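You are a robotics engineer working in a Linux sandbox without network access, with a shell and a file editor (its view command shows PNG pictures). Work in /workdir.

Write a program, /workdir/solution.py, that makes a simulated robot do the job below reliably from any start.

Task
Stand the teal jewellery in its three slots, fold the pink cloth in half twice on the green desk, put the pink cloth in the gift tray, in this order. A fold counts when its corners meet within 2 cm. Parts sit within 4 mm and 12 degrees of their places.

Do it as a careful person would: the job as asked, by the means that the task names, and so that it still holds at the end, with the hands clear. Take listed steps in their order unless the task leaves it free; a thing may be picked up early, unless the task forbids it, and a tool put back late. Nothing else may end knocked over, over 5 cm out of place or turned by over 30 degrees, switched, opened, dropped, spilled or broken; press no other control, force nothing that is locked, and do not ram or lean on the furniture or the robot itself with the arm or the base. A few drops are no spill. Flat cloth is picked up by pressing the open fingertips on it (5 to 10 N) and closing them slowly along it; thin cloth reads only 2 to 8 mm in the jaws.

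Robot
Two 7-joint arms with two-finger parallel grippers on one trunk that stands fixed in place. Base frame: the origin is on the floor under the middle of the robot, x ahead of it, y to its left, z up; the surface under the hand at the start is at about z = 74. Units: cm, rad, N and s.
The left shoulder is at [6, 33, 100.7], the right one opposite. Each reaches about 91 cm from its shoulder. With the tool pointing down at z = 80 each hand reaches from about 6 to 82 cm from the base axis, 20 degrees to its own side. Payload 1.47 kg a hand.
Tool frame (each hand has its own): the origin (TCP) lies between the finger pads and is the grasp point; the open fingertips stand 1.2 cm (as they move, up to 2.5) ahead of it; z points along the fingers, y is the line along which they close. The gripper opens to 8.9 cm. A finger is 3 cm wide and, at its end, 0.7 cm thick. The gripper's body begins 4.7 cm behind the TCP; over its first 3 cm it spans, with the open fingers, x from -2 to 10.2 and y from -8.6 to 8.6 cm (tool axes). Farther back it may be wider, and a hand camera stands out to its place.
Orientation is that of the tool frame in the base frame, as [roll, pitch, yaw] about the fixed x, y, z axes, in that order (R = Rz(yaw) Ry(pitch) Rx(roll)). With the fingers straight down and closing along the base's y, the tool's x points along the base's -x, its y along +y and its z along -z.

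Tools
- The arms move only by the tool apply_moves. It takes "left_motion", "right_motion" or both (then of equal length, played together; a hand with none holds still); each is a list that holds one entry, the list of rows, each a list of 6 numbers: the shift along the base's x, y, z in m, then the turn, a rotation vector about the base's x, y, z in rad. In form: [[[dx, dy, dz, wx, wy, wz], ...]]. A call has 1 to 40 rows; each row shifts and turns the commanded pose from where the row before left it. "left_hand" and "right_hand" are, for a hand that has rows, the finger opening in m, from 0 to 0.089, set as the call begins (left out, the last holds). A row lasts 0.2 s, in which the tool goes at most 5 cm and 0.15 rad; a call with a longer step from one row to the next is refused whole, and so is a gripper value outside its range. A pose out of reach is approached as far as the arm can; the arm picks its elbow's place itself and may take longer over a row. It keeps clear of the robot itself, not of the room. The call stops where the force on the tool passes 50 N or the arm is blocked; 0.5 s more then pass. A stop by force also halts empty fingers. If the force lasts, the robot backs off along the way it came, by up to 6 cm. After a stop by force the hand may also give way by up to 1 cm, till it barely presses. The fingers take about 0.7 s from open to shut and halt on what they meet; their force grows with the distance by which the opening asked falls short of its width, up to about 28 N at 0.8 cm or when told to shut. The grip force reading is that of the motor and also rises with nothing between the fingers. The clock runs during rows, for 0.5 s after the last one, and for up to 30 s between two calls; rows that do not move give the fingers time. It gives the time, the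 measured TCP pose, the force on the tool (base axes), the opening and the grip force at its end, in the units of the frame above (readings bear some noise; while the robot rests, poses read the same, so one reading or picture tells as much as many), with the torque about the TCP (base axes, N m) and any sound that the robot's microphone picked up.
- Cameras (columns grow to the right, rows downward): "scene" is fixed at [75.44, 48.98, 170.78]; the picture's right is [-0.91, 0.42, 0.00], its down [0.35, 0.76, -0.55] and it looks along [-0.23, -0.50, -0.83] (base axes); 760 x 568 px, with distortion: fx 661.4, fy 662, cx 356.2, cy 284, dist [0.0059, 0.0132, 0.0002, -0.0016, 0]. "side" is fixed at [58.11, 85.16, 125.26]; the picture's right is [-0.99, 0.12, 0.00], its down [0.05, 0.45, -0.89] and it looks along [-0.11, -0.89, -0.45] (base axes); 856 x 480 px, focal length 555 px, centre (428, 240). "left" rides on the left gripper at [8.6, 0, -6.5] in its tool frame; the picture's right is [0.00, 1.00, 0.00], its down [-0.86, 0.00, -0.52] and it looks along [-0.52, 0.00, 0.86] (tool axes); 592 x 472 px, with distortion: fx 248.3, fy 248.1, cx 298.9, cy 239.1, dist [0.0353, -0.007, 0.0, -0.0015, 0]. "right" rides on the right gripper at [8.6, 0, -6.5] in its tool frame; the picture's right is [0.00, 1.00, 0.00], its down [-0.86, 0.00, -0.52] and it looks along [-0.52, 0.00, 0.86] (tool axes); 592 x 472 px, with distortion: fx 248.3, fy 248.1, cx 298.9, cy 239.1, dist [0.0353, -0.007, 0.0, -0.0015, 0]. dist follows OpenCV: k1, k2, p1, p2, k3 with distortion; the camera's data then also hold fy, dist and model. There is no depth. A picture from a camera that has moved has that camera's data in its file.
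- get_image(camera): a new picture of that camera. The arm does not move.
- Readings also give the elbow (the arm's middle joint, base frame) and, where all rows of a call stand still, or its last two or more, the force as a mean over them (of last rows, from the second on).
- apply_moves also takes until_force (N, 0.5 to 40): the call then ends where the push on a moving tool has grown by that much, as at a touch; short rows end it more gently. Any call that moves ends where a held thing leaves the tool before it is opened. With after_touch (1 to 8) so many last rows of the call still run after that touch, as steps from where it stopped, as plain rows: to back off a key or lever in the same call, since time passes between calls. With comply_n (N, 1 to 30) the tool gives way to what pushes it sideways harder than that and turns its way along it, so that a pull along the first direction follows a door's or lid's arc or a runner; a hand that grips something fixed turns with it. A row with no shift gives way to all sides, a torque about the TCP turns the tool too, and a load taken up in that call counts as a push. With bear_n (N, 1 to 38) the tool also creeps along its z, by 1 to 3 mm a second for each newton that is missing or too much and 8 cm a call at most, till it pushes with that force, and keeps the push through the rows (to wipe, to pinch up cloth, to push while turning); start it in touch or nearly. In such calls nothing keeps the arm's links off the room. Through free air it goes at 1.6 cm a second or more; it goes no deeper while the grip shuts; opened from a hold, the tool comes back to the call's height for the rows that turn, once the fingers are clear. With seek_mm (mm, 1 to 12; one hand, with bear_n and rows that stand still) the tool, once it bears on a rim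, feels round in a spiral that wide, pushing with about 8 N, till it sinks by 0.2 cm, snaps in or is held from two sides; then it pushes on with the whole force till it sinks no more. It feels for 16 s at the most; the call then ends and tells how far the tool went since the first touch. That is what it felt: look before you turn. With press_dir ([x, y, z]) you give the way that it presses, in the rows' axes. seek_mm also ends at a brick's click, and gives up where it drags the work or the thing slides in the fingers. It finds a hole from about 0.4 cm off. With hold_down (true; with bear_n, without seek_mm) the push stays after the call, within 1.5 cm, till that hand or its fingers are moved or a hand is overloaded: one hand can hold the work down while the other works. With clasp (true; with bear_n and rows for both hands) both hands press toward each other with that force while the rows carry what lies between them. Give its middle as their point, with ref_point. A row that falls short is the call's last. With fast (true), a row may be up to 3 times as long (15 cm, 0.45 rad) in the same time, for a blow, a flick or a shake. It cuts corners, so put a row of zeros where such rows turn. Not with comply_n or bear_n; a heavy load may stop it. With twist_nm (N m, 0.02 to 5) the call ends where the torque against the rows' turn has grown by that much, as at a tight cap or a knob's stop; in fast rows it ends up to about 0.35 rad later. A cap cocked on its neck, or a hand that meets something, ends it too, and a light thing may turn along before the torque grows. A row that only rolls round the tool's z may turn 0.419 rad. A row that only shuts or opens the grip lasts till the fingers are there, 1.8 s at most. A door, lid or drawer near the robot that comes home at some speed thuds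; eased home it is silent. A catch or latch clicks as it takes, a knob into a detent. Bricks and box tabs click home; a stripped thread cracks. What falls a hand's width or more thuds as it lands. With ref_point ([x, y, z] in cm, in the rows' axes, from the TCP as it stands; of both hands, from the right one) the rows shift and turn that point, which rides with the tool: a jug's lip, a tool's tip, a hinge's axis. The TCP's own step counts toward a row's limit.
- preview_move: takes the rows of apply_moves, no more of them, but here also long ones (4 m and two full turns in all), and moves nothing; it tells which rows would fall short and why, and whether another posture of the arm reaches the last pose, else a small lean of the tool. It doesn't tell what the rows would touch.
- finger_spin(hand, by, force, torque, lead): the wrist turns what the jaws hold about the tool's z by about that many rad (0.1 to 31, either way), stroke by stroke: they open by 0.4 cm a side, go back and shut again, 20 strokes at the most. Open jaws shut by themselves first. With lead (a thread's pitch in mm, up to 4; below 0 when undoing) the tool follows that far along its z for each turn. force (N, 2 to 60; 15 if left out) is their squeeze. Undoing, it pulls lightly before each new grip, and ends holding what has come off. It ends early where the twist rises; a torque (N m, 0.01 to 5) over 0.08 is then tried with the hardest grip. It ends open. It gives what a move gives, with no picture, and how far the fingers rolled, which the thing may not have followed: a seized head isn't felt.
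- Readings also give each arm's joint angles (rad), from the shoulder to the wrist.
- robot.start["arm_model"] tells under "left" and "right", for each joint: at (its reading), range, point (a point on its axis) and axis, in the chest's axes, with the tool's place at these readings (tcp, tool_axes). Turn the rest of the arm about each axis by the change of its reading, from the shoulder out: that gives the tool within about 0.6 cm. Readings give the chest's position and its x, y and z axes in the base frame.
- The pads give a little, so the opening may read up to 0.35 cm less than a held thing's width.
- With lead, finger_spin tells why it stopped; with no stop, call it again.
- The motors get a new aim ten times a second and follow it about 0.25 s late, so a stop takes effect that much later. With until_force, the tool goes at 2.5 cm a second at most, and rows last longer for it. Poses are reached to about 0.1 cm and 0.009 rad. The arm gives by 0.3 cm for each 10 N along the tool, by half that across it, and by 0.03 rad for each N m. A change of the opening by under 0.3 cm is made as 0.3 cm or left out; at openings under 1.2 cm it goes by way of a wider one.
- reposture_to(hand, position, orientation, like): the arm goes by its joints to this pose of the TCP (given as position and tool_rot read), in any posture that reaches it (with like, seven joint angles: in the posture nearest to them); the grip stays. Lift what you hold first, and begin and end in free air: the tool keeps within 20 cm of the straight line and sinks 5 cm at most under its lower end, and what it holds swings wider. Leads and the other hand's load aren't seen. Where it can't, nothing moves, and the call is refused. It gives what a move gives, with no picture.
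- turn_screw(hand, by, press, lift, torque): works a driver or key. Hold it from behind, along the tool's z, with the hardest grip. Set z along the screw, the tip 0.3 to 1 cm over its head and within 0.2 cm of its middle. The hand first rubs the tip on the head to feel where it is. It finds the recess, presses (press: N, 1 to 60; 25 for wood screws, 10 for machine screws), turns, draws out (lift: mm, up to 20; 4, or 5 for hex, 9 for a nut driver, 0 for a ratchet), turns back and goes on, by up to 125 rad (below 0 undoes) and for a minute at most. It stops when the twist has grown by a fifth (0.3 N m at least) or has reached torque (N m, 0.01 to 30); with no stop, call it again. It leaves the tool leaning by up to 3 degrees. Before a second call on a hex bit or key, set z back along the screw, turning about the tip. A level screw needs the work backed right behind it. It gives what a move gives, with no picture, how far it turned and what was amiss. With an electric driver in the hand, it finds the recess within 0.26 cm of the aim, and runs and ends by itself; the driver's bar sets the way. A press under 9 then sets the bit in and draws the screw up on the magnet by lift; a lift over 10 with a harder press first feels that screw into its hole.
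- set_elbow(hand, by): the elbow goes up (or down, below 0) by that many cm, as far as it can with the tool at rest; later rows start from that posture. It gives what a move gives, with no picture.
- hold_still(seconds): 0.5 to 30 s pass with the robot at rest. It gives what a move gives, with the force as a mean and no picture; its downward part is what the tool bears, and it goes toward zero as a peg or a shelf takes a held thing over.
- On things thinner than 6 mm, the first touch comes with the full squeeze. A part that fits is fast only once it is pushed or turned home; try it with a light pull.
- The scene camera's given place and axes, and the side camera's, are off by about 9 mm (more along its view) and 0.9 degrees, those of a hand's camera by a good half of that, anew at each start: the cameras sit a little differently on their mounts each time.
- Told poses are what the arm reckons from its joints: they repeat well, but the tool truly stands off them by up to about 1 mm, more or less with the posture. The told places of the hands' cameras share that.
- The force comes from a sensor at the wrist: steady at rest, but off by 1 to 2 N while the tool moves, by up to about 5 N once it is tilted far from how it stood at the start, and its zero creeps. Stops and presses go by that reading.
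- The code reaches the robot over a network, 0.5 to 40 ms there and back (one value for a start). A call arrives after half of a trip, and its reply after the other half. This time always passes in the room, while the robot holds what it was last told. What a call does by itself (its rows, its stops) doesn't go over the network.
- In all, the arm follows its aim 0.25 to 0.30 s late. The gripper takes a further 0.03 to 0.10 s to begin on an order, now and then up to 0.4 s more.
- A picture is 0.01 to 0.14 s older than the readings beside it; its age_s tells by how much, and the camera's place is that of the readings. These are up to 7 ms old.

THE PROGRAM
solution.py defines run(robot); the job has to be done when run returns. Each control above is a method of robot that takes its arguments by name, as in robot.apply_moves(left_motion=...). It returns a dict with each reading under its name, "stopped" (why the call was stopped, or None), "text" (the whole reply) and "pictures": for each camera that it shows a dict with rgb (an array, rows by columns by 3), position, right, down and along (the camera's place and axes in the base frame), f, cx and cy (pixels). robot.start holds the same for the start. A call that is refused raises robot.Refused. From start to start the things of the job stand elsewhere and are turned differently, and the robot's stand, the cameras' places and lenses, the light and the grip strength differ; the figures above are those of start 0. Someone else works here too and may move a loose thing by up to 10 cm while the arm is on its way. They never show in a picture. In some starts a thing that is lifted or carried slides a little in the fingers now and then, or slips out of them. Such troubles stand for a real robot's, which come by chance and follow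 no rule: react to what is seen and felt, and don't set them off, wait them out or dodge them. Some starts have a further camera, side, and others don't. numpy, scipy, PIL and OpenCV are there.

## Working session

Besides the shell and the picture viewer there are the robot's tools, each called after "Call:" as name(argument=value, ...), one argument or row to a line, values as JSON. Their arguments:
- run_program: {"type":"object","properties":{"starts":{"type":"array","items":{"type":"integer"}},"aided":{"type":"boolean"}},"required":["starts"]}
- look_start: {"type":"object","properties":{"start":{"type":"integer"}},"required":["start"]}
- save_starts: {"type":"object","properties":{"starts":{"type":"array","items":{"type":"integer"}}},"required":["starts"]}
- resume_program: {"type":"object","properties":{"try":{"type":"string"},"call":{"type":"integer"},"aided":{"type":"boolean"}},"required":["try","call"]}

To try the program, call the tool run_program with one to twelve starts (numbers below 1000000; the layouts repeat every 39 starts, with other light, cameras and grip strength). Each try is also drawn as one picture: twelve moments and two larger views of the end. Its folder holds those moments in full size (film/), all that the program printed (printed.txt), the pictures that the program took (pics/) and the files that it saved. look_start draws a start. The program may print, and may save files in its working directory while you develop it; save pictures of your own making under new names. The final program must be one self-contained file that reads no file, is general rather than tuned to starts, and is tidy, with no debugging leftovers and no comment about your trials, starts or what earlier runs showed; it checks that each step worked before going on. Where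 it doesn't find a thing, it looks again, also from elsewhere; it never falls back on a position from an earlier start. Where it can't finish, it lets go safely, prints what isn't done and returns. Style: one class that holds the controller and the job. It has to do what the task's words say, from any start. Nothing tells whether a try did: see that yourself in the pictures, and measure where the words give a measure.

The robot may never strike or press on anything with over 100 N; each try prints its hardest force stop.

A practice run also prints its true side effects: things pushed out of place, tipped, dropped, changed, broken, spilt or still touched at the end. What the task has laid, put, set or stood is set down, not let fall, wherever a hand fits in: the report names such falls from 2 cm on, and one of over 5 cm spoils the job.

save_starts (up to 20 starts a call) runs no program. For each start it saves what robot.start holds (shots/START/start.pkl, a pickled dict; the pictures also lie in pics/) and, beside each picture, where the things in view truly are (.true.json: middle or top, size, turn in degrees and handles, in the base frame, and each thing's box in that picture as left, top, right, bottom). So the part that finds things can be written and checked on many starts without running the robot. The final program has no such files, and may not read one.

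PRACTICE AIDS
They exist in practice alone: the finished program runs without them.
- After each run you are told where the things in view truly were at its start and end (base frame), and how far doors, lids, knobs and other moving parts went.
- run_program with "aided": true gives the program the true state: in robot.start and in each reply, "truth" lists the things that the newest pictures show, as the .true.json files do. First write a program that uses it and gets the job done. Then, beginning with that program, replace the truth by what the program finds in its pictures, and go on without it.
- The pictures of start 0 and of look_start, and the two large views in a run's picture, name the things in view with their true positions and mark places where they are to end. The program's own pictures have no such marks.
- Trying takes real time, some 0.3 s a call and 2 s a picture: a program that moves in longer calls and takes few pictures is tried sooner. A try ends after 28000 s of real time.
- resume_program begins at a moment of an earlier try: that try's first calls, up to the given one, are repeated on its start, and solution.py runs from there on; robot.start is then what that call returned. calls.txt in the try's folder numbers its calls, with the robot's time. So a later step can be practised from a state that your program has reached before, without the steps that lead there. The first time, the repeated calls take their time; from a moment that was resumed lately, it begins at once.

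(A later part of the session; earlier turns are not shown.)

```bash
cd /workdir; cat dev/part_cloth.py
```

```text
    # -------------------------------------------------------- seeing the cloth

    def free_from(self):
        """The y from which on the hands are clear of the things on the desk and of the robot's right shoulder."""
        taken = [place(self.pose[name], np.array([(-x, y, 0), (x, y, 0), (x, -y, 0), (-x, -y, 0)]))[:, 1].max()
                 for name, (x, y) in (("tray", TRAY_HALF), ("rest", REST_HALF))]
        taken += [centre[1] + PIECES[name]["radius"] * abs(axis[0]) + 8 for name, centre, axis in self.others(None)]
        return max(*taken, -22, 14 - self.pose["desk"][0] + DESK_HALF[0])

    def bench(self):
        """The middle of the front edge of the desk's free part."""
        desk = self.pose["desk"]
        return np.array([desk[0] - DESK_HALF[0], min(self.free_from() + 22, desk[1] + DESK_HALF[1] - 17), DESK_Z])

    def cloth_outline(self, views, z=DESK_Z + 0.2):
        """The outline of the cloth as all the views show it, as evenly spaced points going anticlockwise, or None."""
        desk, cell = self.pose["desk"], 0.125
        low, high = desk[:2] - DESK_HALF - 4, desk[:2] + DESK_HALF + 4
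        pink, other = False, False
        for view in views:
            _, here, free = self.from_above(view, low, high, cell, z, "pink", "free")
            pink, other = pink | here & free, other | ~here & free
        contours = cv2.findContours(grow(grow(pink & ~other, 3), -3).astype(np.uint8), cv2.RETR_EXTERNAL,
                                    cv2.CHAIN_APPROX_NONE)[0]
        contour = max(contours, key=cv2.contourArea, default=None)
        if contour is None or cv2.contourArea(contour) * cell ** 2 < 30:
            return None
        points = gaussian_filter1d(low + contour[:, 0, ::-1] * cell, 1.5, axis=0, mode="wrap")
        way = np.r_[0, np.cumsum(np.linalg.norm(np.diff(points, axis=0), axis=1))]
        even = np.arange(0, way[-1], 0.2)
        return np.c_[np.interp(even, way, points[:, 0]), np.interp(even, way, points[:, 1]), np.full(len(even), z)]

    def look_at_cloth(self):
        """The cloth's outline, looked for on the free part of the desk first."""
        if self.now["clock"] > PATIENCE:
            raise RuntimeError("the cloth does not come out neat")
        bench = self.bench()
        for left, right in ((14, -14), (14, -40), (26, -55)):
            goals = {hand: (bench + [7, aside, 31], tool(0, np.radians(29))) for hand, aside in zip(SIDE, (left, right))}
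            self.travel(goals, width=0)
            for hand in SIDE:
                if self.twisted(hand):
                    self.unwind(hand, *goals[hand])
            outline = self.cloth_outline([self.picture(hand) for hand in SIDE])
            if outline is not None and outline[:, 1].mean() > bench[1] + right - 12:
                return outline
        raise RuntimeError("the cloth was not found")

    @staticmethod
    def tips(outline):
        """Where an outline juts out, each with the direction inward and how much it looks like a corner of the cloth."""
        def bend(points):
            before, after = (heading((np.roll(outline, by, 0) - outline).T) for by in (points, -points))
            return (before - after) % (2 * np.pi), after

        (angles, onward), (fine, _) = bend(14), bend(5)
        merits = np.linalg.norm(outline - outline.mean(0), axis=1) / 5 - 1.7 * fine
        return [dict(point=outline[i], along=0.2 * i, merit=merits[i], inward=unit(onward[i] + angles[i] / 2))
                for i in np.flatnonzero((angles == minimum_filter1d(angles, 21, mode="wrap")) & (angles < 2.4))]

    @staticmethod
    def quadrangle(outline):
        """The corners at which the four sides of an outline would meet, anticlockwise from the near left one."""
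        corners = np.c_[cv2.boxPoints(cv2.minAreaRect(np.float32(outline[:, :2]))), np.full(4, DESK_Z)]
        corners = corners[np.argsort((heading((corners - corners.mean(0)).T) - np.pi / 2) % (2 * np.pi))]
        for _ in range(2):
            lines = []
            for start, end in zip(corners, np.roll(corners, -1, 0)):
                along, inward, _ = unplace((*start[:2], heading(end - start)), outline).T
                length = np.linalg.norm(end - start)
                side = (abs(along - length / 2) < 0.4 * length) & (inward < np.ptp(inward) / 4)
                points = outline[side] if side.sum() > 5 else np.array([start, end])
                dx, dy, x, y = cv2.fitLine(np.float32(points[:, :2]), cv2.DIST_L12, 0, 0.01, 0.01).ravel()
                lines.append(np.cross([x, y, 1], [x + dx, y + dy, 1]))
            meetings = np.cross(np.roll(lines, 1, 0), lines)
            corners[:, :2] = meetings[:, :2] / meetings[:, 2:]
        return corners

    def corners(self, outline):
        """The points at which an outline's four corners truly end."""
        frame = self.quadrangle(outline)
        ways = heading((np.roll(frame, -1, 0) - frame).T)
        inward = np.array([unit(way + wrap(before + np.pi - way) / 2) for way, before in zip(ways, np.roll(ways, 1))])
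        return outline[np.argmin(outline @ inward.T, axis=0)] - 0.3 * inward

    def measure(self, outline, folds):
        """How much longer the outline's sides are than with so many folds, and how blunt its corners are."""
        corners = self.corners(outline)
        excess = np.linalg.norm(np.roll(corners, -1, 0) - corners, axis=1) - np.tile(FOLDED[folds], 2)
        return excess, np.linalg.norm(self.quadrangle(outline)[:, None] - outline, axis=2).min(1)

    def neat(self, outline, folds):
        """Whether an outline is that of the cloth lying flat, folded so many times with its corners together."""
        excess, blunt = self.measure(outline, folds)
        self.note("NEAT", folds, excess, blunt)
        if folds == 0:
            return np.abs(excess).max() < 1 and blunt.max() < 1.2
        return excess.min() > -1.8 and excess.max() < 1.4 and blunt.max() < 1.3

    # -------------------------------------------------------- holding the cloth

    def leaning(self, hand, point, facing, toward=None, swing=0 * UP, most=70):
        """The tool pose with its fingertips at a point and swung as wished, leaning on `toward` as its reach asks."""
        toward = bearing(hand, point) if toward is None else toward
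        swings = (swing + tilt * unit(toward) for tilt in np.radians(range(0, most + 1, 5)))
        options = (tool(facing, np.linalg.norm(swing), heading(swing)) for swing in swings)
        axes = max(options, key=lambda axes: min(self.spare(hand, point - TIP * axes[:, 2], axes, 4), 2.5))
        return point - TIP * axes[:, 2], axes

    def unhindered(self, position, axes, opening):
        """Whether the hand, with its fingertips on the cloth, is over the desk and clear of what stands there."""
        tips = position + np.array([(x, y * opening / 2, TIP) for x in (-FINGER, FINGER) for y in (-1, 0, 1)]) @ axes.T
        body = position + hull(opening) @ axes.T
        return (self.on_desk(tips, 0.3).all() and (tips[:, 2] - self.ground(None, tips, 1.3)).min() > -1
                and (body[:, 2] - self.ground(None, body, 3)).min() > 0.5)

    def plan_pinch(self, hand, point, facing, lean=0, freedom=(0, 20, -20, 40, -40, 60, -60)):
        """A tool pose that pinches a point with both fingers alike, facing as nearly as it can as wished, or None."""
        point = at(point, self.ground(None, point[None])[0])
        for facing in facing + np.radians(freedom):
            toward = facing if np.cos(facing - bearing(hand, point)) > 0 else facing + np.pi
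            pose = tips_on(point, self.leaning(hand, point, facing, toward, lean * unit(facing), 35)[1])
            if self.spare(hand, *pose, 5) > 0.8 and self.unhindered(*pose, 5):
                return pose
        return None

    def fingertips(self, hand):
        return self.position(hand) + TIP * self.axes(hand)[:, 2]

    def holding(self, hands=SIDE):
        return [hand for hand in hands if 0.11 < self.opening(hand) < 1.8]

    def press(self, poses, push):
        """Lower the fingertips onto the cloth and bear on it; the options that keep the push up."""
        self.move({hand: [(p + (tip_at(self.opening(hand)) - TIP + 0.3) * UP, axes)] for hand, (p, axes) in poses.items()},
                  step=0.5, until_force=3)
        pressing = dict(bear_n=push, press_dir=[0, 0, -1])
        self.grip(poses, None, **pressing)
        return pressing

    def rocking(self, hand):
        """The level axis across the fingers' stroke, times the torque about it at the fingertips."""
        across = unit(heading(self.axes(hand)[:, 1]) + np.pi / 2)
        lever = tip_at(self.opening(hand)) * self.axes(hand)[:, 2] / 100
        return across * (across @ (self.now[hand + "_torque"] - np.cross(lever, self.force(hand))))

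    def press_evenly(self, poses, push):
        """Press the open fingertips on the cloth and rock each hand till both of its fingers bear alike."""
        unloaded = dict.fromkeys(poses, 0)
        for _ in range(2):
            self.grip(poses, None, rows=2)
            unloaded = {hand: unloaded[hand] + self.rocking(hand) / 2 for hand in poses}
        pressing = self.press(poses, push)
        for rad_per_nm in (0.05, 0.04, 0.03):
            self.note("rock", np.array([(self.rocking(h) - unloaded[h]) @ self.axes(h)[:, 0] for h in poses]))
            turns = {hand: rad_per_nm * (self.rocking(hand) - unloaded[hand]) for hand in poses}
            self.call("apply_moves", **pressing,
                      **{hand + "_motion": [[[0, 0, 0, *turns[hand]], [0] * 6, [0] * 6]] for hand in poses})
        self.note("rock", np.array([(self.rocking(h) - unloaded[h]) @ self.axes(h)[:, 0] for h in poses]), 'end')
        return pressing

    def hover(self, poses, *heights):
        """Bring the hands down through heights above tool poses; true if they get there."""
        self.move({hand: [(p + height * UP, axes) for height in heights] for hand, (p, axes) in poses.items()}, step=2)
        return all(self.arrived(hand, p + heights[-1] * UP, 0.8) for hand, (p, _) in poses.items())

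    @staticmethod
    def outward(places):
        """For each hand the level direction away from the other one, if there is another."""
        middle = np.mean(list(places.values()), 0)
        return {hand: (len(places) - 1) * unit(heading(point - middle)) for hand, point in places.items()}

    def pinch(self, poses, opening, push, gather=0, narrow=0):
        """Press the open fingertips on the cloth, shut them along it and lift a little; the hands that hold it.

        Two hands first slide toward each other by `gather`, which leaves cloth for their inner fingers to take up.
        From the opening `narrow` on, they shut bit by bit and barely bear, which takes the cloth evenly from both sides.
        """
        outward = self.outward({hand: p for hand, (p, _) in poses.items()})
        self.travel({hand: (p + 9 * UP + 4 * outward[hand], axes) for hand, (p, axes) in poses.items()}, width=opening)
        if self.hover(poses, 5, 1.2):
            pressing = self.press_evenly(poses, push)
            if gather:
                self.move({hand: [(self.position(hand) - gather * outward[hand], None)] for hand in poses},
                          step=0.7, **pressing)
            self.grip(poses, narrow, rows=1, **pressing)
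            self.note("shut", *map(self.opening, poses))
            if narrow:
                self.grip(poses, None, **dict(pressing, bear_n=1))
                for width in (1.4, 0.8, 0):
                    self.grip(poses, width, rows=1)
        self.move({hand: [(at(self.position(hand) - 0.4 * (not narrow) * outward[hand], p[2] + 2.5), None)]
                   for hand, (p, _) in poses.items()}, step=0.8)
        return [hand for hand in self.holding(poses) if self.opening(hand) > 0.17 or narrow]

    def withdraw(self, hands):
        """Let go of the cloth and lift the hands away from it and from each other."""
        if self.holding(hands):
            self.grip(hands, 4.4, rows=2)
        outward = self.outward({hand: self.position(hand) for hand in hands})
        self.move({hand: [(self.position(hand) + 4 * UP, None), (self.position(hand) + 9 * UP + 5 * way, None)]
                   for hand, way in outward.items()}, step=2.5)

    def smooth_out(self, poses, outward):
        """Bear on the cloth and slide each hand's outer finger along it, which draws ridges flat."""
        pressing = self.press(poses, 4)
        drifts = {hand: 2.4 * np.sign(axes[:, 1] @ outward[hand]) * axes[:, 1] for hand, (_, axes) in poses.items()}
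        self.move({hand: [(self.position(hand) + at(drift, 0), None)] for hand, drift in drifts.items()},
                  step=0.8, width=5, **pressing)

    def carry(self, path, grips, **options):
        """Move the hands' middle through points, each hand at its (offset, facing); true if they keep the cloth."""
        self.move({hand: [self.leaning(hand, point + offset, facing) for point in path]
                   for hand, (offset, facing) in grips.items()}, **options)
        return self.holding(grips) == list(grips)

    def pair_paths(self, stations, trail=0, slack=0):
        """Tool paths that carry both hands as one to the first station (middle, way ahead), and on through the rest."""
        left, right = (self.fingertips(hand) for hand in SIDE)
        middle, ahead = (left + right) / 2, wrap(heading(left - right) - np.pi / 2)
        first = zip(np.linspace(at(middle, stations[0][0][2]), stations[0][0], 9), np.linspace(ahead, stations[0][1], 9))
        stations, paths = [*first, *stations[1:]], {hand: [] for hand in SIDE}
        for hand in SIDE:
            swing, facing = swing_and_facing(self.axes(hand))
            offset = (self.fingertips(hand) - middle) * (1 - slack / np.linalg.norm(left - right))
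            for k, (point, way) in enumerate(stations):
                turned = turn(UP * (way - ahead))
                lean = turned @ np.cross(UP, swing) - trail * min(k / 8, 1) * unit(way)
                paths[hand].append(self.leaning(hand, point + turned @ offset, facing + way - ahead, swing=lean))
        return {hand: path[:9] for hand, path in paths.items()}, {hand: path[9:] for hand, path in paths.items()}

    # ------------------------------------------------------ spreading the cloth

    def plan_pair(self, spots):
        """Poses that pinch two spots, with the hands turned and leaning so that they clear each other, or None."""
        grips = [(0, 0), (30, 0), (-30, 0), (60, 0), (90, 0), (-60, 0), (-90, 0), (70, -20), (90, -20)]
        line = heading(spots["left"] - spots["right"])
        ahead = wrap(line - np.pi / 2)
        if abs(ahead) > (1.65 if np.linalg.norm(spots["left"] - spots["right"]) > 20.5 else 0.95):
            return None
        options = [[(rank, pose) for rank, (outward, lean) in enumerate(np.radians(grips))
                    for pose in [self.plan_pinch(hand, spots[hand], ahead + SIDE[hand] * outward, lean, [0])] if pose]
< truncated lines 244-278 >
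...inch(hand, spot, bearing(hand, spot))
                if pose:
                    return {hand: pose}
        raise RuntimeError("the cloth is out of reach")

    def lay_out(self, grips, path, end):
        """Draw the hanging cloth along a path, then down to `end`, and smooth it out there."""
        ends = ({hand: self.plan_pinch(hand, end - [back, aside, 0] + narrow * offset, facing)
                 for hand, (offset, facing) in grips.items()}
                for narrow in (1, 0.8) for back in range(0, 15, 2) for aside in (0, 2, -2))
        poses = next((poses for poses in ends if None not in poses.values()), None)
        if poses is None:
            self.carry([self.bench() + [15, 0, 30], self.bench() + [15, 0, 2]], grips, step=2.5)
            return
        end = np.mean([at(p + TIP * axes[:, 2], DESK_Z) for p, axes in poses.values()], 0)
        if self.carry(path[:1], grips, step=2.5):
            self.call("hold_still", seconds=0.5)
            self.peek()
            back = unit(heading(path[-1] - end))
            if self.carry([*path[1:], end + 3 * back + 2.5 * UP], grips, step=2):
                self.hover(poses, 1.2)
                self.smooth_out(poses, {hand: offset - 12 * back for hand, (offset, _) in grips.items()})

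    def spread_by_one(self, hand):
        """Let the cloth hang from one hand and lay it out across the free part of the desk."""
        bench, other = self.bench(), "left" if hand == "right" else "right"
        self.shift(other, 8 * self.outward({each: self.position(each) for each in SIDE})[other], width=3)
        self.travel({other: (HOME[other] + [0, 8 * SIDE[other], 0], tool(0))})
        start = at((min(bench[0] + 37, 79), bench[1] + 2 + 12 * SIDE[hand]), DESK_Z)
        end = at((max(bench[0] + 6, 36), bench[1] - 14 * SIDE[hand]), DESK_Z)
        grips = {hand: (0 * UP, swing_and_facing(self.axes(hand))[1])}
        if self.carry([at(self.fingertips(hand), DESK_Z + height) for height in (15, 40)], grips, step=3):
            self.lay_out(grips, [start + gone * (end - start) + height * UP
                                 for gone, height in ((0, 39), (0.15, 22), (0.5, 7))], end)

    def spread_by_two(self, middle, length):
        """Lift the cloth in both hands, pull it taut between them and lay it out; `length` of it hangs below them.

        Cloth that trails behind the hands is drawn over the desk's front edge, which combs its hem straight.
        Cloth that trails beyond them is drawn toward the robot, gently enough for the hem to land unrolled.
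        """
        left, right = (self.fingertips(hand) for hand in SIDE)
        bench, span = self.bench(), np.linalg.norm(left - right)
        if np.cross(left - right, middle - right)[2] > 0:
            high, *path, end = bench + np.array([(10, 0, length + 4), (-1.5, 0, length + 1), (-1.5, 0, 13), (10, 0, 9),
                                                 (length + 4.5, 0, 0)])
        else:
            start, end = (at((x, bench[1]), DESK_Z) for x in (min(bench[0] + 41, 87), max(bench[0] + 4.5, 31)))
            high = bench + [25, 0, 31]
            path = start + np.array([(0, 0, 26), (0, 0, 23.3), (-8, 0, 21.4), (-15, 0, 19.5), (-21, 0, 15.5)])
        self.move(self.pair_paths([(high, 0)], slack=np.clip(span - 19, 0, 2.5))[0], step=3)
        if len(self.holding()) < 2:
            return
        slack = self.move({hand: [(self.position(hand) + [0, SIDE[hand] * (40 - span) / 2, 0], None)] for hand in SIDE},
                          step=0.25, until_force=2.5)
        span = (self.fingertips("left") - self.fingertips("right"))[1] - 0.8
        self.note("span", span, self.force("left"), self.force("right"))
        if slack or span < 14.5:
            self.grip([min(SIDE, key=self.opening)], 3)
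        if len(self.holding()) == 2:
            self.lay_out({hand: (np.array([0, SIDE[hand] * span / 2, 0]), swing_and_facing(self.axes(hand))[1])
                          for hand in SIDE}, path, end)

    def spread(self, outline, held=(), stalls=0):
        """Take the cloth by its likeliest corners, or if stuck by one, and lay it out anew; where it was let go.

        The narrower the pinch, the likelier it takes only one of several layers.
        """
        shown = self.shown(outline)
        inset, opening = 3.4 if shown > 0.6 else 2.4, 4.6 if shown > 0.85 else 4 - 0.35 * min(stalls, 2)
        stuck = stalls % 5 == 4 and shown < 0.6
        poses = not stuck and self.choose_pair(outline, held, inset) or self.choose_spot(outline)
        self.go_home(*(hand for hand in SIDE if hand not in poses))
        span = np.linalg.norm(np.ptp([position for position, _ in poses.values()], axis=0))
        self.note("opening", opening)
        hands = self.pinch(poses, opening, 8, 2 * (span > 21 and shown > 0.6))
        for hand, (position, axes) in poses.items():
            if hand not in hands:
                self.pinch({hand: (position + 0.8 * unit(heading(outline.mean(0) - position)), axes)}, 4.6, 12)
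        if self.holding(poses) == list(poses):
            if len(poses) == 2:
                self.spread_by_two(outline.mean(0), 30 - inset)
            if len(self.holding(poses)) == 1:
                self.spread_by_one(*self.holding(poses))
        held = [at(self.fingertips(hand), DESK_Z) for hand in poses]
        self.withdraw(list(poses))
        return held

    def pull_apart(self, ends, by):
        """Bear on the cloth with both hands shut and slide each of them away from the other."""
        poses = {hand: tips_on(end, self.leaning(hand, end, SIDE[hand] * np.pi / 4, most=45)[1]) for hand, end in ends.items()}
        if all(self.spare(hand, *pose, 0) > 0.5 and self.unhindered(*pose, 0) for hand, pose in poses.items()):
            self.travel({hand: (p + 5 * UP, axes) for hand, (p, axes) in poses.items()}, width=0)
            self.hover(poses, 1.2)
            pressing = self.press(poses, 2.5)
            self.move({hand: [(self.position(hand) + by * way, None)] for hand, way in self.outward(ends).items()},
                      step=0.5, **pressing)
            self.move({hand: [(self.position(hand) + 5 * UP, None)] for hand in SIDE}, step=2)
            self.peek()
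        else: self.note('SKIP')

    def square_up(self, outline):
        """Draw the ridges out of the open cloth's sides, then the skew out of its diagonals; its outline."""
        for slack in (0.3, 0.6, 0.8, 0.9, 1):
            corners = self.corners(outline)
            spots = [at(corner + 2 * unit(heading(corners.mean(0) - corner)), DESK_Z) for corner in corners]
            spans = np.linalg.norm(corners[:, None] - corners, axis=2)
            pulls = {side: (CLOTH - spans[side]) / 2 + 0.5 for side in ((3, 2), (0, 1), (2, 1), (3, 0))
                     if spans[side] < CLOTH - slack}
            skew = spans[0, 2] - spans[3, 1]
            if not pulls and abs(skew) > 0.25 + slack / 2:
                pulls = {(3, 1) if skew > 0 else (0, 2): self.V['gain'] * abs(skew) + self.V['plus']}
            self.note("square", skew, pulls)
            if not pulls or slack > 0.3 and max(pulls.values()) > 1.7:
                break
            for pair, by in pulls.items():
                self.pull_apart({hand: spots[corner] for hand, corner in zip(SIDE, pair)}, by)
            outline = self.look_at_cloth()
        return outline

    @staticmethod
    def shown(outline):
        return cv2.contourArea(np.float32(outline[:, :2])) / CLOTH ** 2

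    def flatten(self, outline):
        """Lay the cloth out over and over till it lies open, flat and square; its outline."""
        held, best, stalls = [], 0, 0
        while True:
            excess, blunt = self.measure(outline, 0)
            self.note("NEAT", 0, excess, blunt)
            if self.shown(outline) > 0.85 and excess.min() > -4.7 and blunt.max() < 1.6:
                outline = self.square_up(outline)
                if self.neat(outline, 0):
                    return outline
            shown = self.shown(outline)
            stalls = 0 if shown > best + 0.07 or shown < best - 0.3 else stalls + 1
            held, best = self.spread(outline, held, stalls), best if stalls else shown
            outline = self.look_at_cloth()

    # -------------------------------------------------------- folding the cloth

    def draw_down(self, approach, paths):
        """Bring the hanging cloth into place, let it come to rest and draw it down along tool paths."""
        self.move(approach, step=2.5)
        self.call("hold_still", seconds=0.5)
        self.peek()
        self.move(paths, step=1.8)
        self.peek()

    def brush_off(self, hands, beyond):
        """Let go of a crease and move on past it, so that the rear finger lays it over forward."""
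        self.grip(hands, 2.3)
        self.move({hand: [(self.position(hand) + beyond + step, None)
                          for step in (0, 5 * UP, [0, 7 * SIDE[hand] * (len(hands) - 1), 12])] for hand in hands}, step=1.8)

    def plan_across(self, corners, grips):
        """Poses that pinch the middles of the left and right sides, with each hand at its (inset, facing, lean), or None."""
        ends = dict(left=(corners[0] + corners[3]) / 2, right=(corners[1] + corners[2]) / 2)
        line = unit(heading(ends["left"] - ends["right"]))
        poses = {hand: self.plan_pinch(hand, ends[hand] - SIDE[hand] * inset * line, heading(facing * line), lean,
                                       (0, 10, -10, 20, -20)) for hand, (inset, facing, lean) in zip(SIDE, grips)}
        return None if None in poses.values() else poses

    def first_fold(self, corners):
        """Lift the cloth by the middles of two hems, turn it a quarter and draw it down to the left, doubled."""
        poses = self.plan_across(corners, [(2.3, 1, 0), (2.3, 1, 0)])
        if poses and self.pinch(poses, self.V['w1'], 8, narrow=self.V['n1']) == list(SIDE):
            left_edge = self.pose["desk"][1] + DESK_HALF[1]
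            end = at((self.bench()[0] + 17, max(self.free_from() + 27, min(left_edge - 8, 18))), DESK_Z)
            stations = [(end + [0, -back, height], -np.pi / 2) for back, height in self.V['path1']]
            self.draw_down(*self.pair_paths(stations, -self.V['t1']))
            self.brush_off(SIDE, np.array([0, self.V['b1'], 0]))
        elif poses:
            self.withdraw(SIDE)
        return bool(poses)

    def second_fold(self, corners):
        """Lift the strip by the middles of its long sides and draw it over the desk's front edge, doubled.

        The right hand keeps hold, as the layers could not be picked up together again.
        """
        poses = (self.plan_across(corners, [(2, 1, -0.37), (2.4, -1, 0)])
                 or self.plan_across(corners, [(2, 1, 0), (2.4, -1, -0.37)]))
        self.locate("tray", "right")
        if poses and self.pinch(poses, self.V['w2'], 8, narrow=self.V['n2']) == list(SIDE):
            edge = at((self.bench()[0], self.free_from() + 13), DESK_Z)
            stations = [(edge + [ahead, 0, height], 0) for ahead, height in self.V['path2']]
            self.draw_down(*self.pair_paths(stations, self.V['t2'], self.V['s2']))
            self.grip(["left"], 2.3)
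            self.go("left", *((self.position("left") + step, None) for step in ([0, 4, 4], [0, 12, 14])), step=1.8)
        elif poses:
            self.withdraw(SIDE)
        return bool(poses)

    def plan_packing(self):
        """The tool path that lands the hanging cloth beside the tray and draws it over the rim, and the way that it goes."""
        tray, plans = self.pose["tray"], []
        for way, side in product(tray[2] + [0, np.pi], (1, -1)):
            frame, facing = (*place(tray, COMPARTMENT)[:2], way), way + side * (np.pi / 2 + self.V['yaw'])
            swings = [np.radians(lean) * unit(facing) - np.radians(trail) * unit(way) for *_, trail, lean in self.V['path3']]
            path = [self.leaning("right", place(frame, (gone, side * aside, DESK_Z + height)), facing, swing=swing)
                    for (gone, aside, height, *_), swing in zip(self.V['path3'], swings)]
            strain = max(np.linalg.norm(np.cross(UP, swing_and_facing(axes)[0]) - swing) for (_, axes), swing in zip(path, swings))
            spare = min(self.spare("right", *pose, 2.3) for pose in path)
            landing = self.ground(None, place(frame, np.mgrid[-26:-11:2, -7:8:2, 0:1].reshape(3, -1).T))
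            twist = abs(wrap(facing - bearing("right", path[-1][0])))
            plans.append((min(spare, 1) - 2 * strain - (landing > DESK_Z).any() - twist / 20, path, way))
        self.note("plan", np.array([p[0] for p in plans]))
        return max(plans, key=lambda plan: plan[0])[1:]

    def pack(self):
        """Lift the folded cloth by the end of its last crease and draw it into the compartment."""
        here, facing, (path, way) = self.fingertips("right"), swing_and_facing(self.axes("right"))[1], self.plan_packing()
        approach = [self.leaning("right", at(here + [-back, 0, 0], DESK_Z + height), facing, swing=lean * unit(facing))
                    for back, height, lean in ((2, 9, 0.17), (6, 22, 0.5), (6, 29, 0.5))]
        approach += [(path[0][0] + 7 * UP, path[0][1]), path[0]]
        self.draw_down({"right": approach}, {"right": path[1:]})
        self.brush_off(["right"], self.V['b3'] * unit(way))

    def packed(self):
        """Look whether the cloth lies folded in the tray's compartment."""
        self.grip(["right"], OPEN, rows=1)
        self.locate("tray", "right")
        target, views = place(self.pose["tray"], COMPARTMENT), []
        for facing in (-0.9, 0.9):
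            self.travel({"right": self.viewpoint("right", target, bearing("right", target) + facing, 22)})
            views.append(self.picture("right"))
        outline = self.cloth_outline(views, COMPARTMENT[2] + 0.3)
        if outline is None:
            return False
        inside = np.abs(unplace(self.pose["tray"], outline) - COMPARTMENT)[:, :2].max() < 10.6
        return self.neat(outline, 2) and inside

    def fold_and_pack(self):
        """Go from stage to stage, each time looking at the result, and start over where it is not neat."""
        while not self.done["put the cloth in the tray"]:
            self.done["fold the cloth twice"] = False
            outline = self.flatten(self.look_at_cloth())
            if not self.first_fold(self.corners(outline)):
                self.spread(outline)
                continue
            outline = self.look_at_cloth()
            if self.neat(outline, 1) and self.second_fold(self.corners(outline)) and self.holding(["right"]):
                self.travel({"left": (self.bench() + [8, 9, 23], tool(0, np.radians(29)))})
                self.neat(self.cloth_outline([self.picture("left")]), 2)
                self.go_home("left")
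                self.done["fold the cloth twice"] = True
                self.pack()
                self.done["put the cloth in the tray"] = self.packed()
```

```bash
cd /workdir; cat dev/x35.py; cat dev/part_debug.py | head -90; sed -n 244,280p dev/part_cloth.py
```

```text
class Enough(Exception): pass
VARS = dict(S=dict(w1=4, n1=0), M=dict(w1=5.2, n1=1.4), H=dict(w1=7.2, n1=2.4))
r1 = lambda x: np.round(x, 1)
def ordered(j):
    C = j.true(); return C[np.argsort((heading((C - C.mean(0)).T) - np.pi / 2) % (2 * np.pi))]
def shape(j):
    C = ordered(j); d = lambda a, b: np.linalg.norm((C[a] - C[b])[:2]); return (d(0, 2) - d(1, 3)) / 2 ** .5, np.array([d(k, (k + 1) % 4) for k in range(4)]) - CLOTH
def rel(j):
    C = j.true(); return f"{(C - C.mean(0))[:, :2].round(1).tolist()} z {np.round(C[:, 2] - 74, 1)} max {max(j.gaps())} top {j.T['pink cloth']['top_z'] - 74:.1f}"
def gap1(j):
    G = j.gaps(); return min(max(G[0], G[2]), max(G[1], G[3]))
def wrap_stage(j, name, st):
    f = getattr(j, name)
    def g(*a, **k):
        st['folding'] = name not in ('packed', 'spread')
        if name == 'first_fold': st['v'] = j.chance.choice(list(st['names'])); j.V = dict(j.V, **VARS[st['v']])
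        j.note('R', name, 'begin', j.gaps(), st.get('v'), *shape(j)); r = f(*a, **k); j.note('R', name, 'end', r if isinstance(r, (bool, np.bool_)) else '', rel(j), *shape(j))
        G = j.gaps(); j.story.append({'first_fold': f"F1{st.get('v')}={gap1(j)}", 'second_fold': f'F2={max(G)}', 'pack': f'P={max(G)}', 'packed': '|', 'spread': '', 'square_up': f's{shape(j)[0]:.1f}', 'pull_apart': ''}[name]); return r
    setattr(j, name, g)
def trial(j, o, name):
    v = VARS[name]; C0 = ordered(j); idx = [int(np.argmin(np.linalg.norm(j.true() - c, axis=1))) for c in C0]; a = unit(heading(C0[2:].mean(0) - C0[:2].mean(0)))
    poses = j.plan_across(j.corners(o), [(2.3, 1, 0), (2.3, 1, 0)])
    if not poses: return
    held = j.pinch(poses, v['w1'], 8, narrow=v['n1']); C = j.true()[idx]
    e = [((C0[n] + C0[f]) / 2 - poses[h][0]) @ a for h, n, f in (('left', 0, 3), ('right', 1, 2))]
    dd = [(C[n] + C[f] - 2 * j.fingertips(h)) @ a for h, n, f in (('left', 0, 3), ('right', 1, 2))]
    j.note('TRIAL', name, 'diff', r1(dd), 'e', r1(e), 'take', r1((C - C0) @ a), 'w', np.array([j.opening(h) for h in SIDE]), 'G', r1([j.now[h + '_gripper_force'] for h in SIDE]), len(held))
    j.story.append(f'{name}{np.abs(dd).max():.1f}')
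    j.move({h: [(p + 0.8 * UP, None)] for h, (p, _) in poses.items()}, step=2); j.withdraw(SIDE)
def MAIN(j):
    look = j.look_at_cloth; st = dict(folding=False, names='SH'); neat = j.neat; limit, until, v = 540, 320, {}
    if j.now['clock'] > 1:
        v = j.variant(); j.restore(v['run']); j.V = dict(j.V, **v); j.peeks = v.get('cam', False); st['names'] = v['names']; until = j.now['clock'] + v['time']; limit = until + 100
    else: j.quick_start()
    def limited():
        if j.now['clock'] > limit + 110 * st['folding']: raise Enough
        return look()
    def lenient(o, folds):
        r = neat(o, folds)
        if folds and not r: j.story.append('x')
        return r if folds == 0 else gap1(j) < 3.2 and max(j.gaps()) > 25 if folds == 1 else True
    j.look_at_cloth = limited; j.neat = lenient
    for n in ('first_fold', 'second_fold', 'pack', 'packed', 'spread', 'square_up', 'pull_apart'): wrap_stage(j, n, st)
    if v.get('one'): trial(j, look(), v['one']); return
    flatten = j.flatten
    def trying(o):
        o = flatten(o); k = j.chance.integers(2)
        while j.now['clock'] < until: k += 1; trial(j, o, st['names'][k % len(st['names'])]); o = flatten(j.look_at_cloth())
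        return o
    j.flatten = trying
    try: j.fold_and_pack()
    except Enough: pass
    finally: print(' '.join(str(x) for x in j.story if x != '').replace(' 0.', ' .'))

import pickle, time, traceback
np.set_printoptions(precision=2, suppress=True, linewidth=200)
class Dev(Job):
    def __init__(self, robot):
        super().__init__(robot); self.n = 0; self.T = {}; self.calls = 0; self.t0 = time.time()
        self.f = open('log.txt', 'w', buffering=1); self.see(robot.start)
    def see(self, o):
        if o.get('truth'): self.T.update({t['name']: t for t in o['truth']})
    def note(self, *a):
        print(f"{self.now['clock']:6.1f} #{self.calls}", *[np.round(x, 2) if isinstance(x, (float, np.ndarray)) else x for x in a], file=self.f)
    def call(self, control, **k):
        o = super().call(control, **k); self.see(o); self.calls += 1
        hs = [h for h in SIDE if h + '_motion' in k or k.get('hand') == h]
        for h in hs:
            print(f"   {self.now['clock']:6.1f} #{self.calls} {control[:5]} {h[0]} n{len(k.get(h + '_motion', [[]])[0])}", self.position(h), 'F', self.force(h), 'w', self.opening(h), self.now[h + '_gripper_force'],
                  'q', np.array(self.now[h + '_joint angles']), (o.get('stopped') or '')[:70], *[l[:110] for l in o['text'].split('\n') if 'reach' in l or 'sound' in l or 'heard' in l or 'short' in l], file=self.f)
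        return o
    def view(self, hand, shot):
        v = super().view(hand, shot); self.n += 1; v['n'] = self.n
        cv2.imwrite(f'p{self.n:03d}_{hand}.jpg', shot['rgb'][..., ::-1], [cv2.IMWRITE_JPEG_QUALITY, 92])
        state = {k: x for k, x in self.now.items() if k.startswith(('left_', 'right_', 'clock'))}
        pickle.dump(dict(shot, hand=hand, state=state, truth=dict(self.T), mount=dict(self.mount), pose=dict(self.pose), origin=dict(self.origin), calls=self.calls), open(f'p{self.n:03d}_{hand}.pkl', 'wb'))
        c = self.T.get('pink cloth')
        for nm in PIECES:
            t = self.T.get('teal resin ' + nm)
            if t and hand == 'right' and np.linalg.norm(np.array(t['centre']) - self.position(hand)) < 7: self.note('true offset', nm, (np.array(t['centre']) - self.position(hand)) @ self.axes(hand), t['tilt'])
        self.note('pic', self.n, hand, *([c['own_corners'], c['lies_open']] if c and self.cloth_log else []))
        return v
    V = dict(w1=5.2, n1=1.4, gain=0.22, plus=0.15, t1=0.43, b1=4, path1=((26, 15.3), (17, 11.8), (12, 8.3), (4, 2), (0, 1.2)),
             w2=7.2, n2=2.4, s2=-0.1, t2=0.35, up=0.85, path2=((-6, 15.5), (-4, 8), (3, 6), (11, 2.8), (17.5, 1.6)), b3=0, si=0.17, sp=2.5, sd=1.2, sides=((3, 2), (0, 1), (2, 1), (3, 0)), bias=0.55, yaw=0.2, tamp=0,
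             path3=((-22, 0, 22.4, 0, 30), (-18, 1, 15.4, 10, 25), (-13, 3, 9.4, 10, 10), (-8, 4.3, 6.4, 10, 0), (-3, 4.6, 4.4, 10, 0), (4.8, 4.6, 3.2, 10, 0)))
    cloth_log = False; k = 0; peeks = False
    def peek(self):
        self.note('peek', self.true().round(1).tolist(), *[np.r_[self.fingertips(h), self.force(h)] for h in self.holding()])
        if not self.peeks: return
        cam = self.peeks if isinstance(self.peeks, str) else 'side' if 'side' in self.robot.start['pictures'] else 'scene'
        self.k += 1; cv2.imwrite(f'c{self.k:02d}_{cam}.jpg', self.call('get_image', camera=cam)['pictures'][cam]['rgb'][..., ::-1])
    @staticmethod
    def area(outline): return cv2.contourArea(np.float32(outline[:, :2]))
    def true(self): return np.array(self.T['pink cloth']['own_corners']) if 'pink cloth' in self.T else np.zeros((0, 3))
    top = None; story = []
    def px(self, p): return int((self.top_c[1] + 25 - p[1]) * 8), int((self.top_c[0] + 25 - p[0]) * 8)
    def save_top(self): cv2.imwrite(self.top_f, self.top[..., ::-1])
    def cloth_outline(self, views, *a, **k):
        o = super().cloth_outline(views, *a, **k)
        c = self.top_c = np.array([self.pose['desk'][0], self.bench()[1] if o is None else o[:, 1].mean()])
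        im = self.top = np.ascontiguousarray(self.from_above(views[0], c - 25, c + 25, 0.125, 74.2, 'rgb')[1][::-1, ::-1].clip(0, 255).astype(np.uint8))
        if o is not None:
            for p in o[::4]: cv2.circle(im, self.px(p), 0, (255, 255, 255), -1)
            for t in self.tips(o): cv2.circle(im, self.px(t['point']), 3, (255, 255, 0), 1)
            cv2.putText(im, f"{self.area(o) / CLOTH ** 2:.2f}", (330, 22), 0, 0.7, (255, 255, 255), 2)
        for i, q in enumerate(self.true()): cv2.circle(im, self.px(q), 2, (0, 0, 255), -1); cv2.putText(im, str(i), self.px(q), 0, 0.6, (0, 0, 255), 2)
        self.k += 1; self.top_f = f'c{self.k:02d}_top.jpg'; self.save_top()
        pickle.dump(dict(outline=o, corners=self.true(), pose=dict(self.pose), pics=[v['n'] for v in views], calls=self.calls), open(self.top_f[:-3] + 'pkl', 'wb'))
        self.note('TOP', self.k, None if o is None else self.area(o) / CLOTH ** 2, self.true().round(1).tolist(), self.gaps() if len(self.true()) else '')
        self.story.append(None if o is None else round(self.area(o) / CLOTH ** 2, 2))
        return o
    def pinch(self, poses, opening, *a, **k):
        if self.top is not None:
            for h, (p, R) in poses.items():
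                for sd in (-1, 1): cv2.line(self.top, *[self.px(p + R @ [x, sd * opening / 2, TIP]) for x in (-1.5, 1.5)], (0, 255, 0) if h == 'left' else (0, 255, 255), 2)
            self.save_top()
        r = super().pinch(poses, opening, *a, **k); self.note('PINCH', r, *[self.opening(h) for h in poses]); return r
    def restore(self, run):
        import glob
        P = pickle.load(open(sorted(glob.glob(f'/workdir/runs/{run}/p[0-9]*.pkl'))[-1], 'rb'))
        self.mount, self.pose, self.origin = P['mount'], P['pose'], P['origin']
    def variant(self):
        import json
        V = json.load(open('/workdir/dev/variants.json')); json.dump(V[1:], open('/workdir/dev/variants.json', 'w')); return V[0]
    def gaps(self):
        C = self.true()[:, :2]; return [round(float(np.linalg.norm(C[i] - C[k])), 1) for i, k in ((0, 1), (1, 2), (2, 3), (3, 0), (0, 2), (1, 3))]
    def quick_start(self):
        HOLDS['rest'] = (6.0, [((4, 0, 74.4), 0), ((7, 0, 74.4), np.pi)])
        self.survey(); self.go_home('left'); self.park_rest(); self.note('bench', self.bench())
    def calibrate(self, views):
        super().calibrate(views); self.note('mount', self.mount, self.pose)
def run(robot):
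    job = Dev(robot)
    try: MAIN(job)
    except Exception: traceback.print_exc(file=job.f); print(traceback.format_exc()[-400:])
    job.note('real', time.time() - job.t0)
def MAIN(job): job.run()
                   for hand in SIDE]
        across = np.array([unit(line + aside) for aside in np.radians([-60, -30, 0, 30, 60])]).T
        for pair in sorted(product(*options), key=lambda pair: pair[0][0] + pair[1][0]):
            left, right = ((position + hull(4.4) @ axes.T) @ across for _, (position, axes) in pair)
            if (left.min(0) - right.max(0)).max() > (2 if abs(ahead) < 0.95 else 5):
                return {hand: pose for hand, (_, pose) in zip(SIDE, pair)}
        return None

    def pair_score(self, outline, left, right, held):
        """How likely two tips are the ends of one hem; the two that were held last are put behind others."""
        round_trip, between = 0.2 * len(outline), abs(left["along"] - right["along"])
        score = left["merit"] + right["merit"] - 0.4 * max(min(between, round_trip - between) - 30, 0)
        score += 0.8 * (np.cross(left["point"] - right["point"], outline.mean(0) - right["point"])[2] > 0)
        score -= 3 * (len(held) == 2 and all(min(np.linalg.norm(tip["point"] - p) for p in held) < 7
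                                             for tip in (left, right)))
        return score + self.chance.normal(0, 0.25)

    def choose_pair(self, outline, held, inset):
        """The tool poses within the two tips that are most likely the ends of one hem, or None."""
        for pair in sorted(permutations(self.tips(outline), 2), key=lambda pair: -self.pair_score(outline, *pair, held)):
            poses = self.plan_pair({hand: tip["point"] + inset * tip["inward"] for hand, tip in zip(SIDE, pair)})
            if poses:
                self.note("pair", 0, "x", *(tip["point"][:2] for tip in pair))
                return poses
        return None

    def choose_spot(self, outline):
        """The tool pose for the tip that juts out farthest, or else for any spot within the outline."""
        middle = outline.mean(0)
        tips = sorted(self.tips(outline), key=lambda tip: self.chance.normal(0, 0.3) - tip["merit"])
        spots = [tip["point"] + 3.4 * tip["inward"] for tip in tips]
        spots += [middle + way * (point - middle) for way in (0.3, 0.6, 0.8) for point in outline[::15]]
        for spot in spots:
            for hand in sorted(SIDE, key=lambda hand: np.linalg.norm(spot - SHOULDER[hand])):
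                pose = self.plan_pinch(hand, spot, bearing(hand, spot))
                if pose:
                    return {hand: pose}
```

```bash
cd /workdir; for s in 491 495 483 469; do echo == $s; awk '/R second_fold begin/{p=1} p' runs/120_start$s/printed.txt | grep -E "peek|^R|F2|^P|NEAT" | cut -c1-260 | head -16; done
```

```text
== 491
== 495
== 483
== 469
```

```bash
cd /workdir; ls runs/120_start491 | head -20 | tr '\n' ' '; for s in 491 495 483 469; do echo == $s; awk '/R second_fold begin/{p=1} p' runs/120_start$s/log.txt | grep -v "^   " | grep -E "peek| R |NEAT|PINCH" | cut -c1-290 | head -12; done
```

```text
c01_top.jpg c01_top.pkl c02_top.jpg c02_top.pkl c03_top.jpg c03_top.pkl c04_top.jpg c04_top.pkl c05_top.jpg c05_top.pkl c06_top.jpg c06_top.pkl c07_top.jpg c07_top.pkl c08_top.jpg c08_top.pkl c09_top.jpg c09_top.pkl c10_top.jpg c10_top.pkl == 491
 387.1 #220 R second_fold begin [0.3, 29.4, 0.3, 29.4, 29.6, 29.2] S -0.0 [-28.92   0.4  -28.92   0.  ]
 412.6 #237 PINCH ['left', 'right'] 0.29 0.29
 418.7 #239 peek [[27.7, -2.4, 77.1], [26.1, -3.9, 79.1], [29.9, -4.2, 77.4], [27.7, -3.6, 77.3]] [28.88  7.21 89.78 -0.1   0.2  -0.1 ] [28.94 -1.89 89.23  0.5   0.5   0.2 ]
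 423.2 #240 peek [[40.4, -2.9, 74.1], [41.2, -4.0, 74.7], [41.7, -4.9, 74.1], [41.4, -4.3, 74.3]] [52.39  7.34 75.85 -0.3  -0.9  -0.1 ] [52.45 -1.89 75.3   0.5   1.3   0.6 ]
 427.7 #242 R second_fold end True [[-0.8, 1.1], [0.0, 0.0], [0.5, -0.8], [0.2, -0.3]] z [0.1 0.7 0.1 0.3] max 2.3 top 4.0 0.55 [-26.9  -28.62 -28.84 -27.84]
 431.6 #244 NEAT 2 [ 0.21 -0.94 -1.77 -1.37] [1.37 0.79 0.8  0.83]
 433.7 #245 R pack begin [1.4, 0.9, 0.6, 1.7, 2.3, 0.4] S 0.55 [-26.9  -28.62 -28.84 -27.84]
 441.5 #247 peek [[71.5, 4.4, 85.9], [71.1, 2.7, 87.9], [70.6, 5.4, 87.4], [71.3, 3.6, 87.0]] [63.58  1.18 96.29  0.1   1.   -0.5 ]
 446.6 #248 peek [[72.9, -14.4, 75.1], [72.6, -16.9, 74.5], [72.6, -15.9, 75.0], [72.7, -15.8, 74.7]] [ 68.24 -25.52  77.21   0.5    0.8   -0.4 ]
 450.1 #250 R pack end  [[0.2, 1.4], [-0.0, -1.2], [-0.1, -0.1], [-0.0, -0.1]] z [1.  0.5 1.  0.6] max 2.6 top 2.3 -0.29 [-29.1  -28.1  -26.59 -27.67]
 450.1 #250 R packed begin [2.6, 1.1, 0.1, 1.5, 1.5, 1.1] S -0.29 [-29.1  -28.1  -26.59 -27.67]
 460.7 #257 NEAT 2 [-0.67  0.83  1.91  0.99] [1.   1.02 0.88 0.93]
== 495
 418.9 #222 R second_fold begin [0.5, 29.5, 0.4, 29.2, 29.6, 29.1] S -0.35 [-28.69   0.   -28.75   0.3 ]
 448.8 #239 PINCH ['left', 'right'] 0.28 0.32
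 455.0 #241 peek [[18.0, -3.7, 77.7], [17.8, -2.9, 77.7], [19.8, -3.8, 77.5], [20.4, -4.2, 77.8]] [19.04  6.53 89.84  1.4  -0.9  -0.5 ] [18.92 -2.3  89.17 -0.3   1.1   0.4 ]
 459.3 #242 peek [[31.0, -4.2, 74.7], [31.1, -3.8, 74.6], [31.4, -4.2, 74.1], [32.2, -4.8, 74.1]] [42.47  6.48 75.8   1.3  -1.4  -0.4 ] [42.48 -2.46 75.41 -0.7   1.5   0.3 ]
 463.6 #244 R second_fold end True [[-0.4, 0.0], [-0.3, 0.5], [0.1, 0.0], [0.8, -0.5]] z [0.7 0.6 0.1 0.1] max 1.5 top 4.0 0.7 [-28.79 -27.86 -28.28 -28.63]
 467.6 #246 NEAT 2 [ 0.48 -0.73 -2.52 -0.99] [1.27 0.52 1.03 1.18]
 469.6 #247 R pack begin [0.4, 0.6, 0.9, 1.3, 0.5, 1.5] S 0.7 [-28.79 -27.86 -28.28 -28.63]
 480.3 #250 peek [[23.1, -19.9, 87.7], [23.4, -20.7, 87.4], [18.1, -20.7, 88.2], [19.0, -20.9, 87.7]] [ 22.31 -28.35  96.23  -1.5    0.5    1.4 ]
 485.3 #251 peek [[40.4, -21.8, 74.5], [40.1, -22.9, 74.6], [39.5, -21.1, 75.4], [39.7, -23.1, 75.1]] [ 49.4  -27.87  77.15  -0.9    0.4   -0.1 ]
 488.8 #253 R pack end  [[0.5, 0.3], [0.2, -0.7], [-0.6, 1.0], [-0.2, -0.7]] z [0.5 0.5 1.  1. ] max 1.9 top 3.0 0.47 [-27.45 -28.8  -28.16 -27.9 ]
 488.8 #253 R packed begin [1.0, 1.9, 1.7, 1.2, 1.3, 0.4] S 0.47 [-27.45 -28.8  -28.16 -27.9 ]
 500.9 #260 NEAT 2 [0.3  1.47 0.28 0.49] [0.71 0.78 0.81 0.85]
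== 483
 381.4 #212 R second_fold begin [0.2, 29.4, 0.7, 29.1, 29.4, 29.1] H 0.22 [-28.53  -0.1  -29.     0.2 ]
 412.3 #229 PINCH ['left', 'right'] 0.84 0.32
 418.4 #231 peek [[25.6, 1.6, 77.5], [25.6, 1.5, 77.5], [23.5, 2.9, 76.3], [22.4, 1.4, 77.6]] [23.95 12.11 89.84 -0.1  -0.1   0.4 ] [24.01  2.95 89.19  0.1   0.2   0.2 ]
 422.7 #232 peek [[36.7, 0.1, 74.1], [36.7, 0.2, 74.1], [34.8, 1.4, 74.1], [36.0, 0.4, 74.6]] [47.43 11.97 75.88 -0.5   0.6  -0.1 ] [47.45  2.75 75.34  0.2   0.3   0.2 ]
 427.2 #234 R second_fold end True [[0.7, -0.4], [0.7, -0.3], [-1.2, 0.9], [-0.0, -0.1]] z [0.1 0.1 0.1 0.6] max 2.3 top 3.9 1.11 [-27.64 -28.44 -29.1  -26.95]
 431.2 #236 NEAT 2 [ 0.32 -1.04 -1.83 -2.58] [1.14 1.41 0.91 1.13]
 433.1 #237 R pack begin [0.1, 2.2, 1.6, 0.8, 2.3, 0.7] H 1.11 [-27.64 -28.44 -29.1  -26.95]
 441.1 #239 peek [[59.8, 2.2, 87.5], [59.7, 1.9, 87.3], [61.1, -2.2, 85.3], [61.2, -3.2, 87.0]] [53.49 -2.91 96.31  0.3  -0.1  -0.2 ]
 446.1 #240 peek [[63.0, -19.9, 74.6], [63.1, -20.1, 74.6], [61.5, -18.2, 75.0], [62.0, -19.7, 74.5]] [ 58.72 -29.67  77.14  -0.1   -0.1   -0.3 ]
 449.6 #242 R pack end  [[0.6, -0.2], [0.7, -0.6], [-0.9, 1.2], [-0.4, -0.4]] z [0.7 0.7 0.9 0.5] max 2.4 top 2.5 0.98 [-27.52 -28.08 -28.79 -27.15]
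 449.6 #242 R packed begin [0.4, 2.4, 1.7, 1.0, 2.1, 1.1] H 0.98 [-27.52 -28.08 -28.79 -27.15]
 459.1 #249 NEAT 2 [ 0.09  0.26 -0.14  0.31] [1.39 0.76 0.74 1.27]
== 469
 374.5 #221 R second_fold begin [0.9, 29.3, 0.7, 29.5, 30.1, 28.7] H -0.99 [-28.48   0.1  -28.26   0.3 ]
 405.3 #238 PINCH ['left', 'right'] 0.32 0.28
 411.4 #240 peek [[34.8, 1.8, 76.0], [34.9, 1.2, 77.2], [31.6, -0.5, 78.0], [31.8, 0.8, 77.7]] [33.99 10.9  89.78 -0.2  -0.7  -0.1 ] [33.92  2.11 89.17 -0.5   0.4  -0.1 ]
 415.8 #241 peek [[44.9, 2.2, 74.1], [46.4, 1.4, 74.0], [45.8, -0.6, 74.2], [45.9, -0.1, 74.1]] [57.38 10.86 75.85 -0.5  -1.3   0.2 ] [57.43  2.01 75.31 -0.8   0.8   0.2 ]
 420.3 #243 R second_fold end True [[-0.8, 1.4], [0.7, 0.7], [0.0, -1.3], [0.1, -0.8]] z [0.1 0.  0.2 0.1] max 2.8 top 4.2 0.18 [-26.38 -28.69 -27.58 -27.54]
 424.2 #245 NEAT 2 [ 2.48 -1.26  0.62 -4.35] [2.45 1.03 0.79 0.39]
 426.4 #246 R pack begin [1.7, 2.1, 0.5, 2.4, 2.8, 1.6] H 0.2 [-26.35 -28.7  -27.58 -27.54]
 438.1 #249 peek [[37.4, -25.8, 86.4], [37.8, -27.9, 87.4], [41.6, -22.9, 88.2], [42.3, -24.1, 87.2]] [ 45.02 -31.13  96.48  -0.1   -0.1   -0.1 ]
 443.0 #250 peek [[53.5, -15.7, 74.5], [56.3, -14.6, 74.9], [55.8, -14.0, 74.5], [55.9, -15.1, 74.6]] [ 66.2  -14.23  77.11  -1.2   -0.5   -0.3 ]
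 446.4 #252 R pack end  [[-1.9, -1.0], [0.9, 0.3], [0.5, 0.9], [0.5, -0.2]] z [0.5 0.9 0.5 0.6] max 3.1 top 2.6 1.41 [-26.67 -28.56 -28.48 -26.14]
 446.4 #252 R packed begin [3.1, 0.7, 1.1, 2.5, 3.1, 0.6] H 1.41 [-26.67 -28.56 -28.48 -26.14]
 459.9 #259 NEAT 2 [-0.08  0.86 -0.08  1.7 ] [1.34 0.81 0.74 0.77]
```

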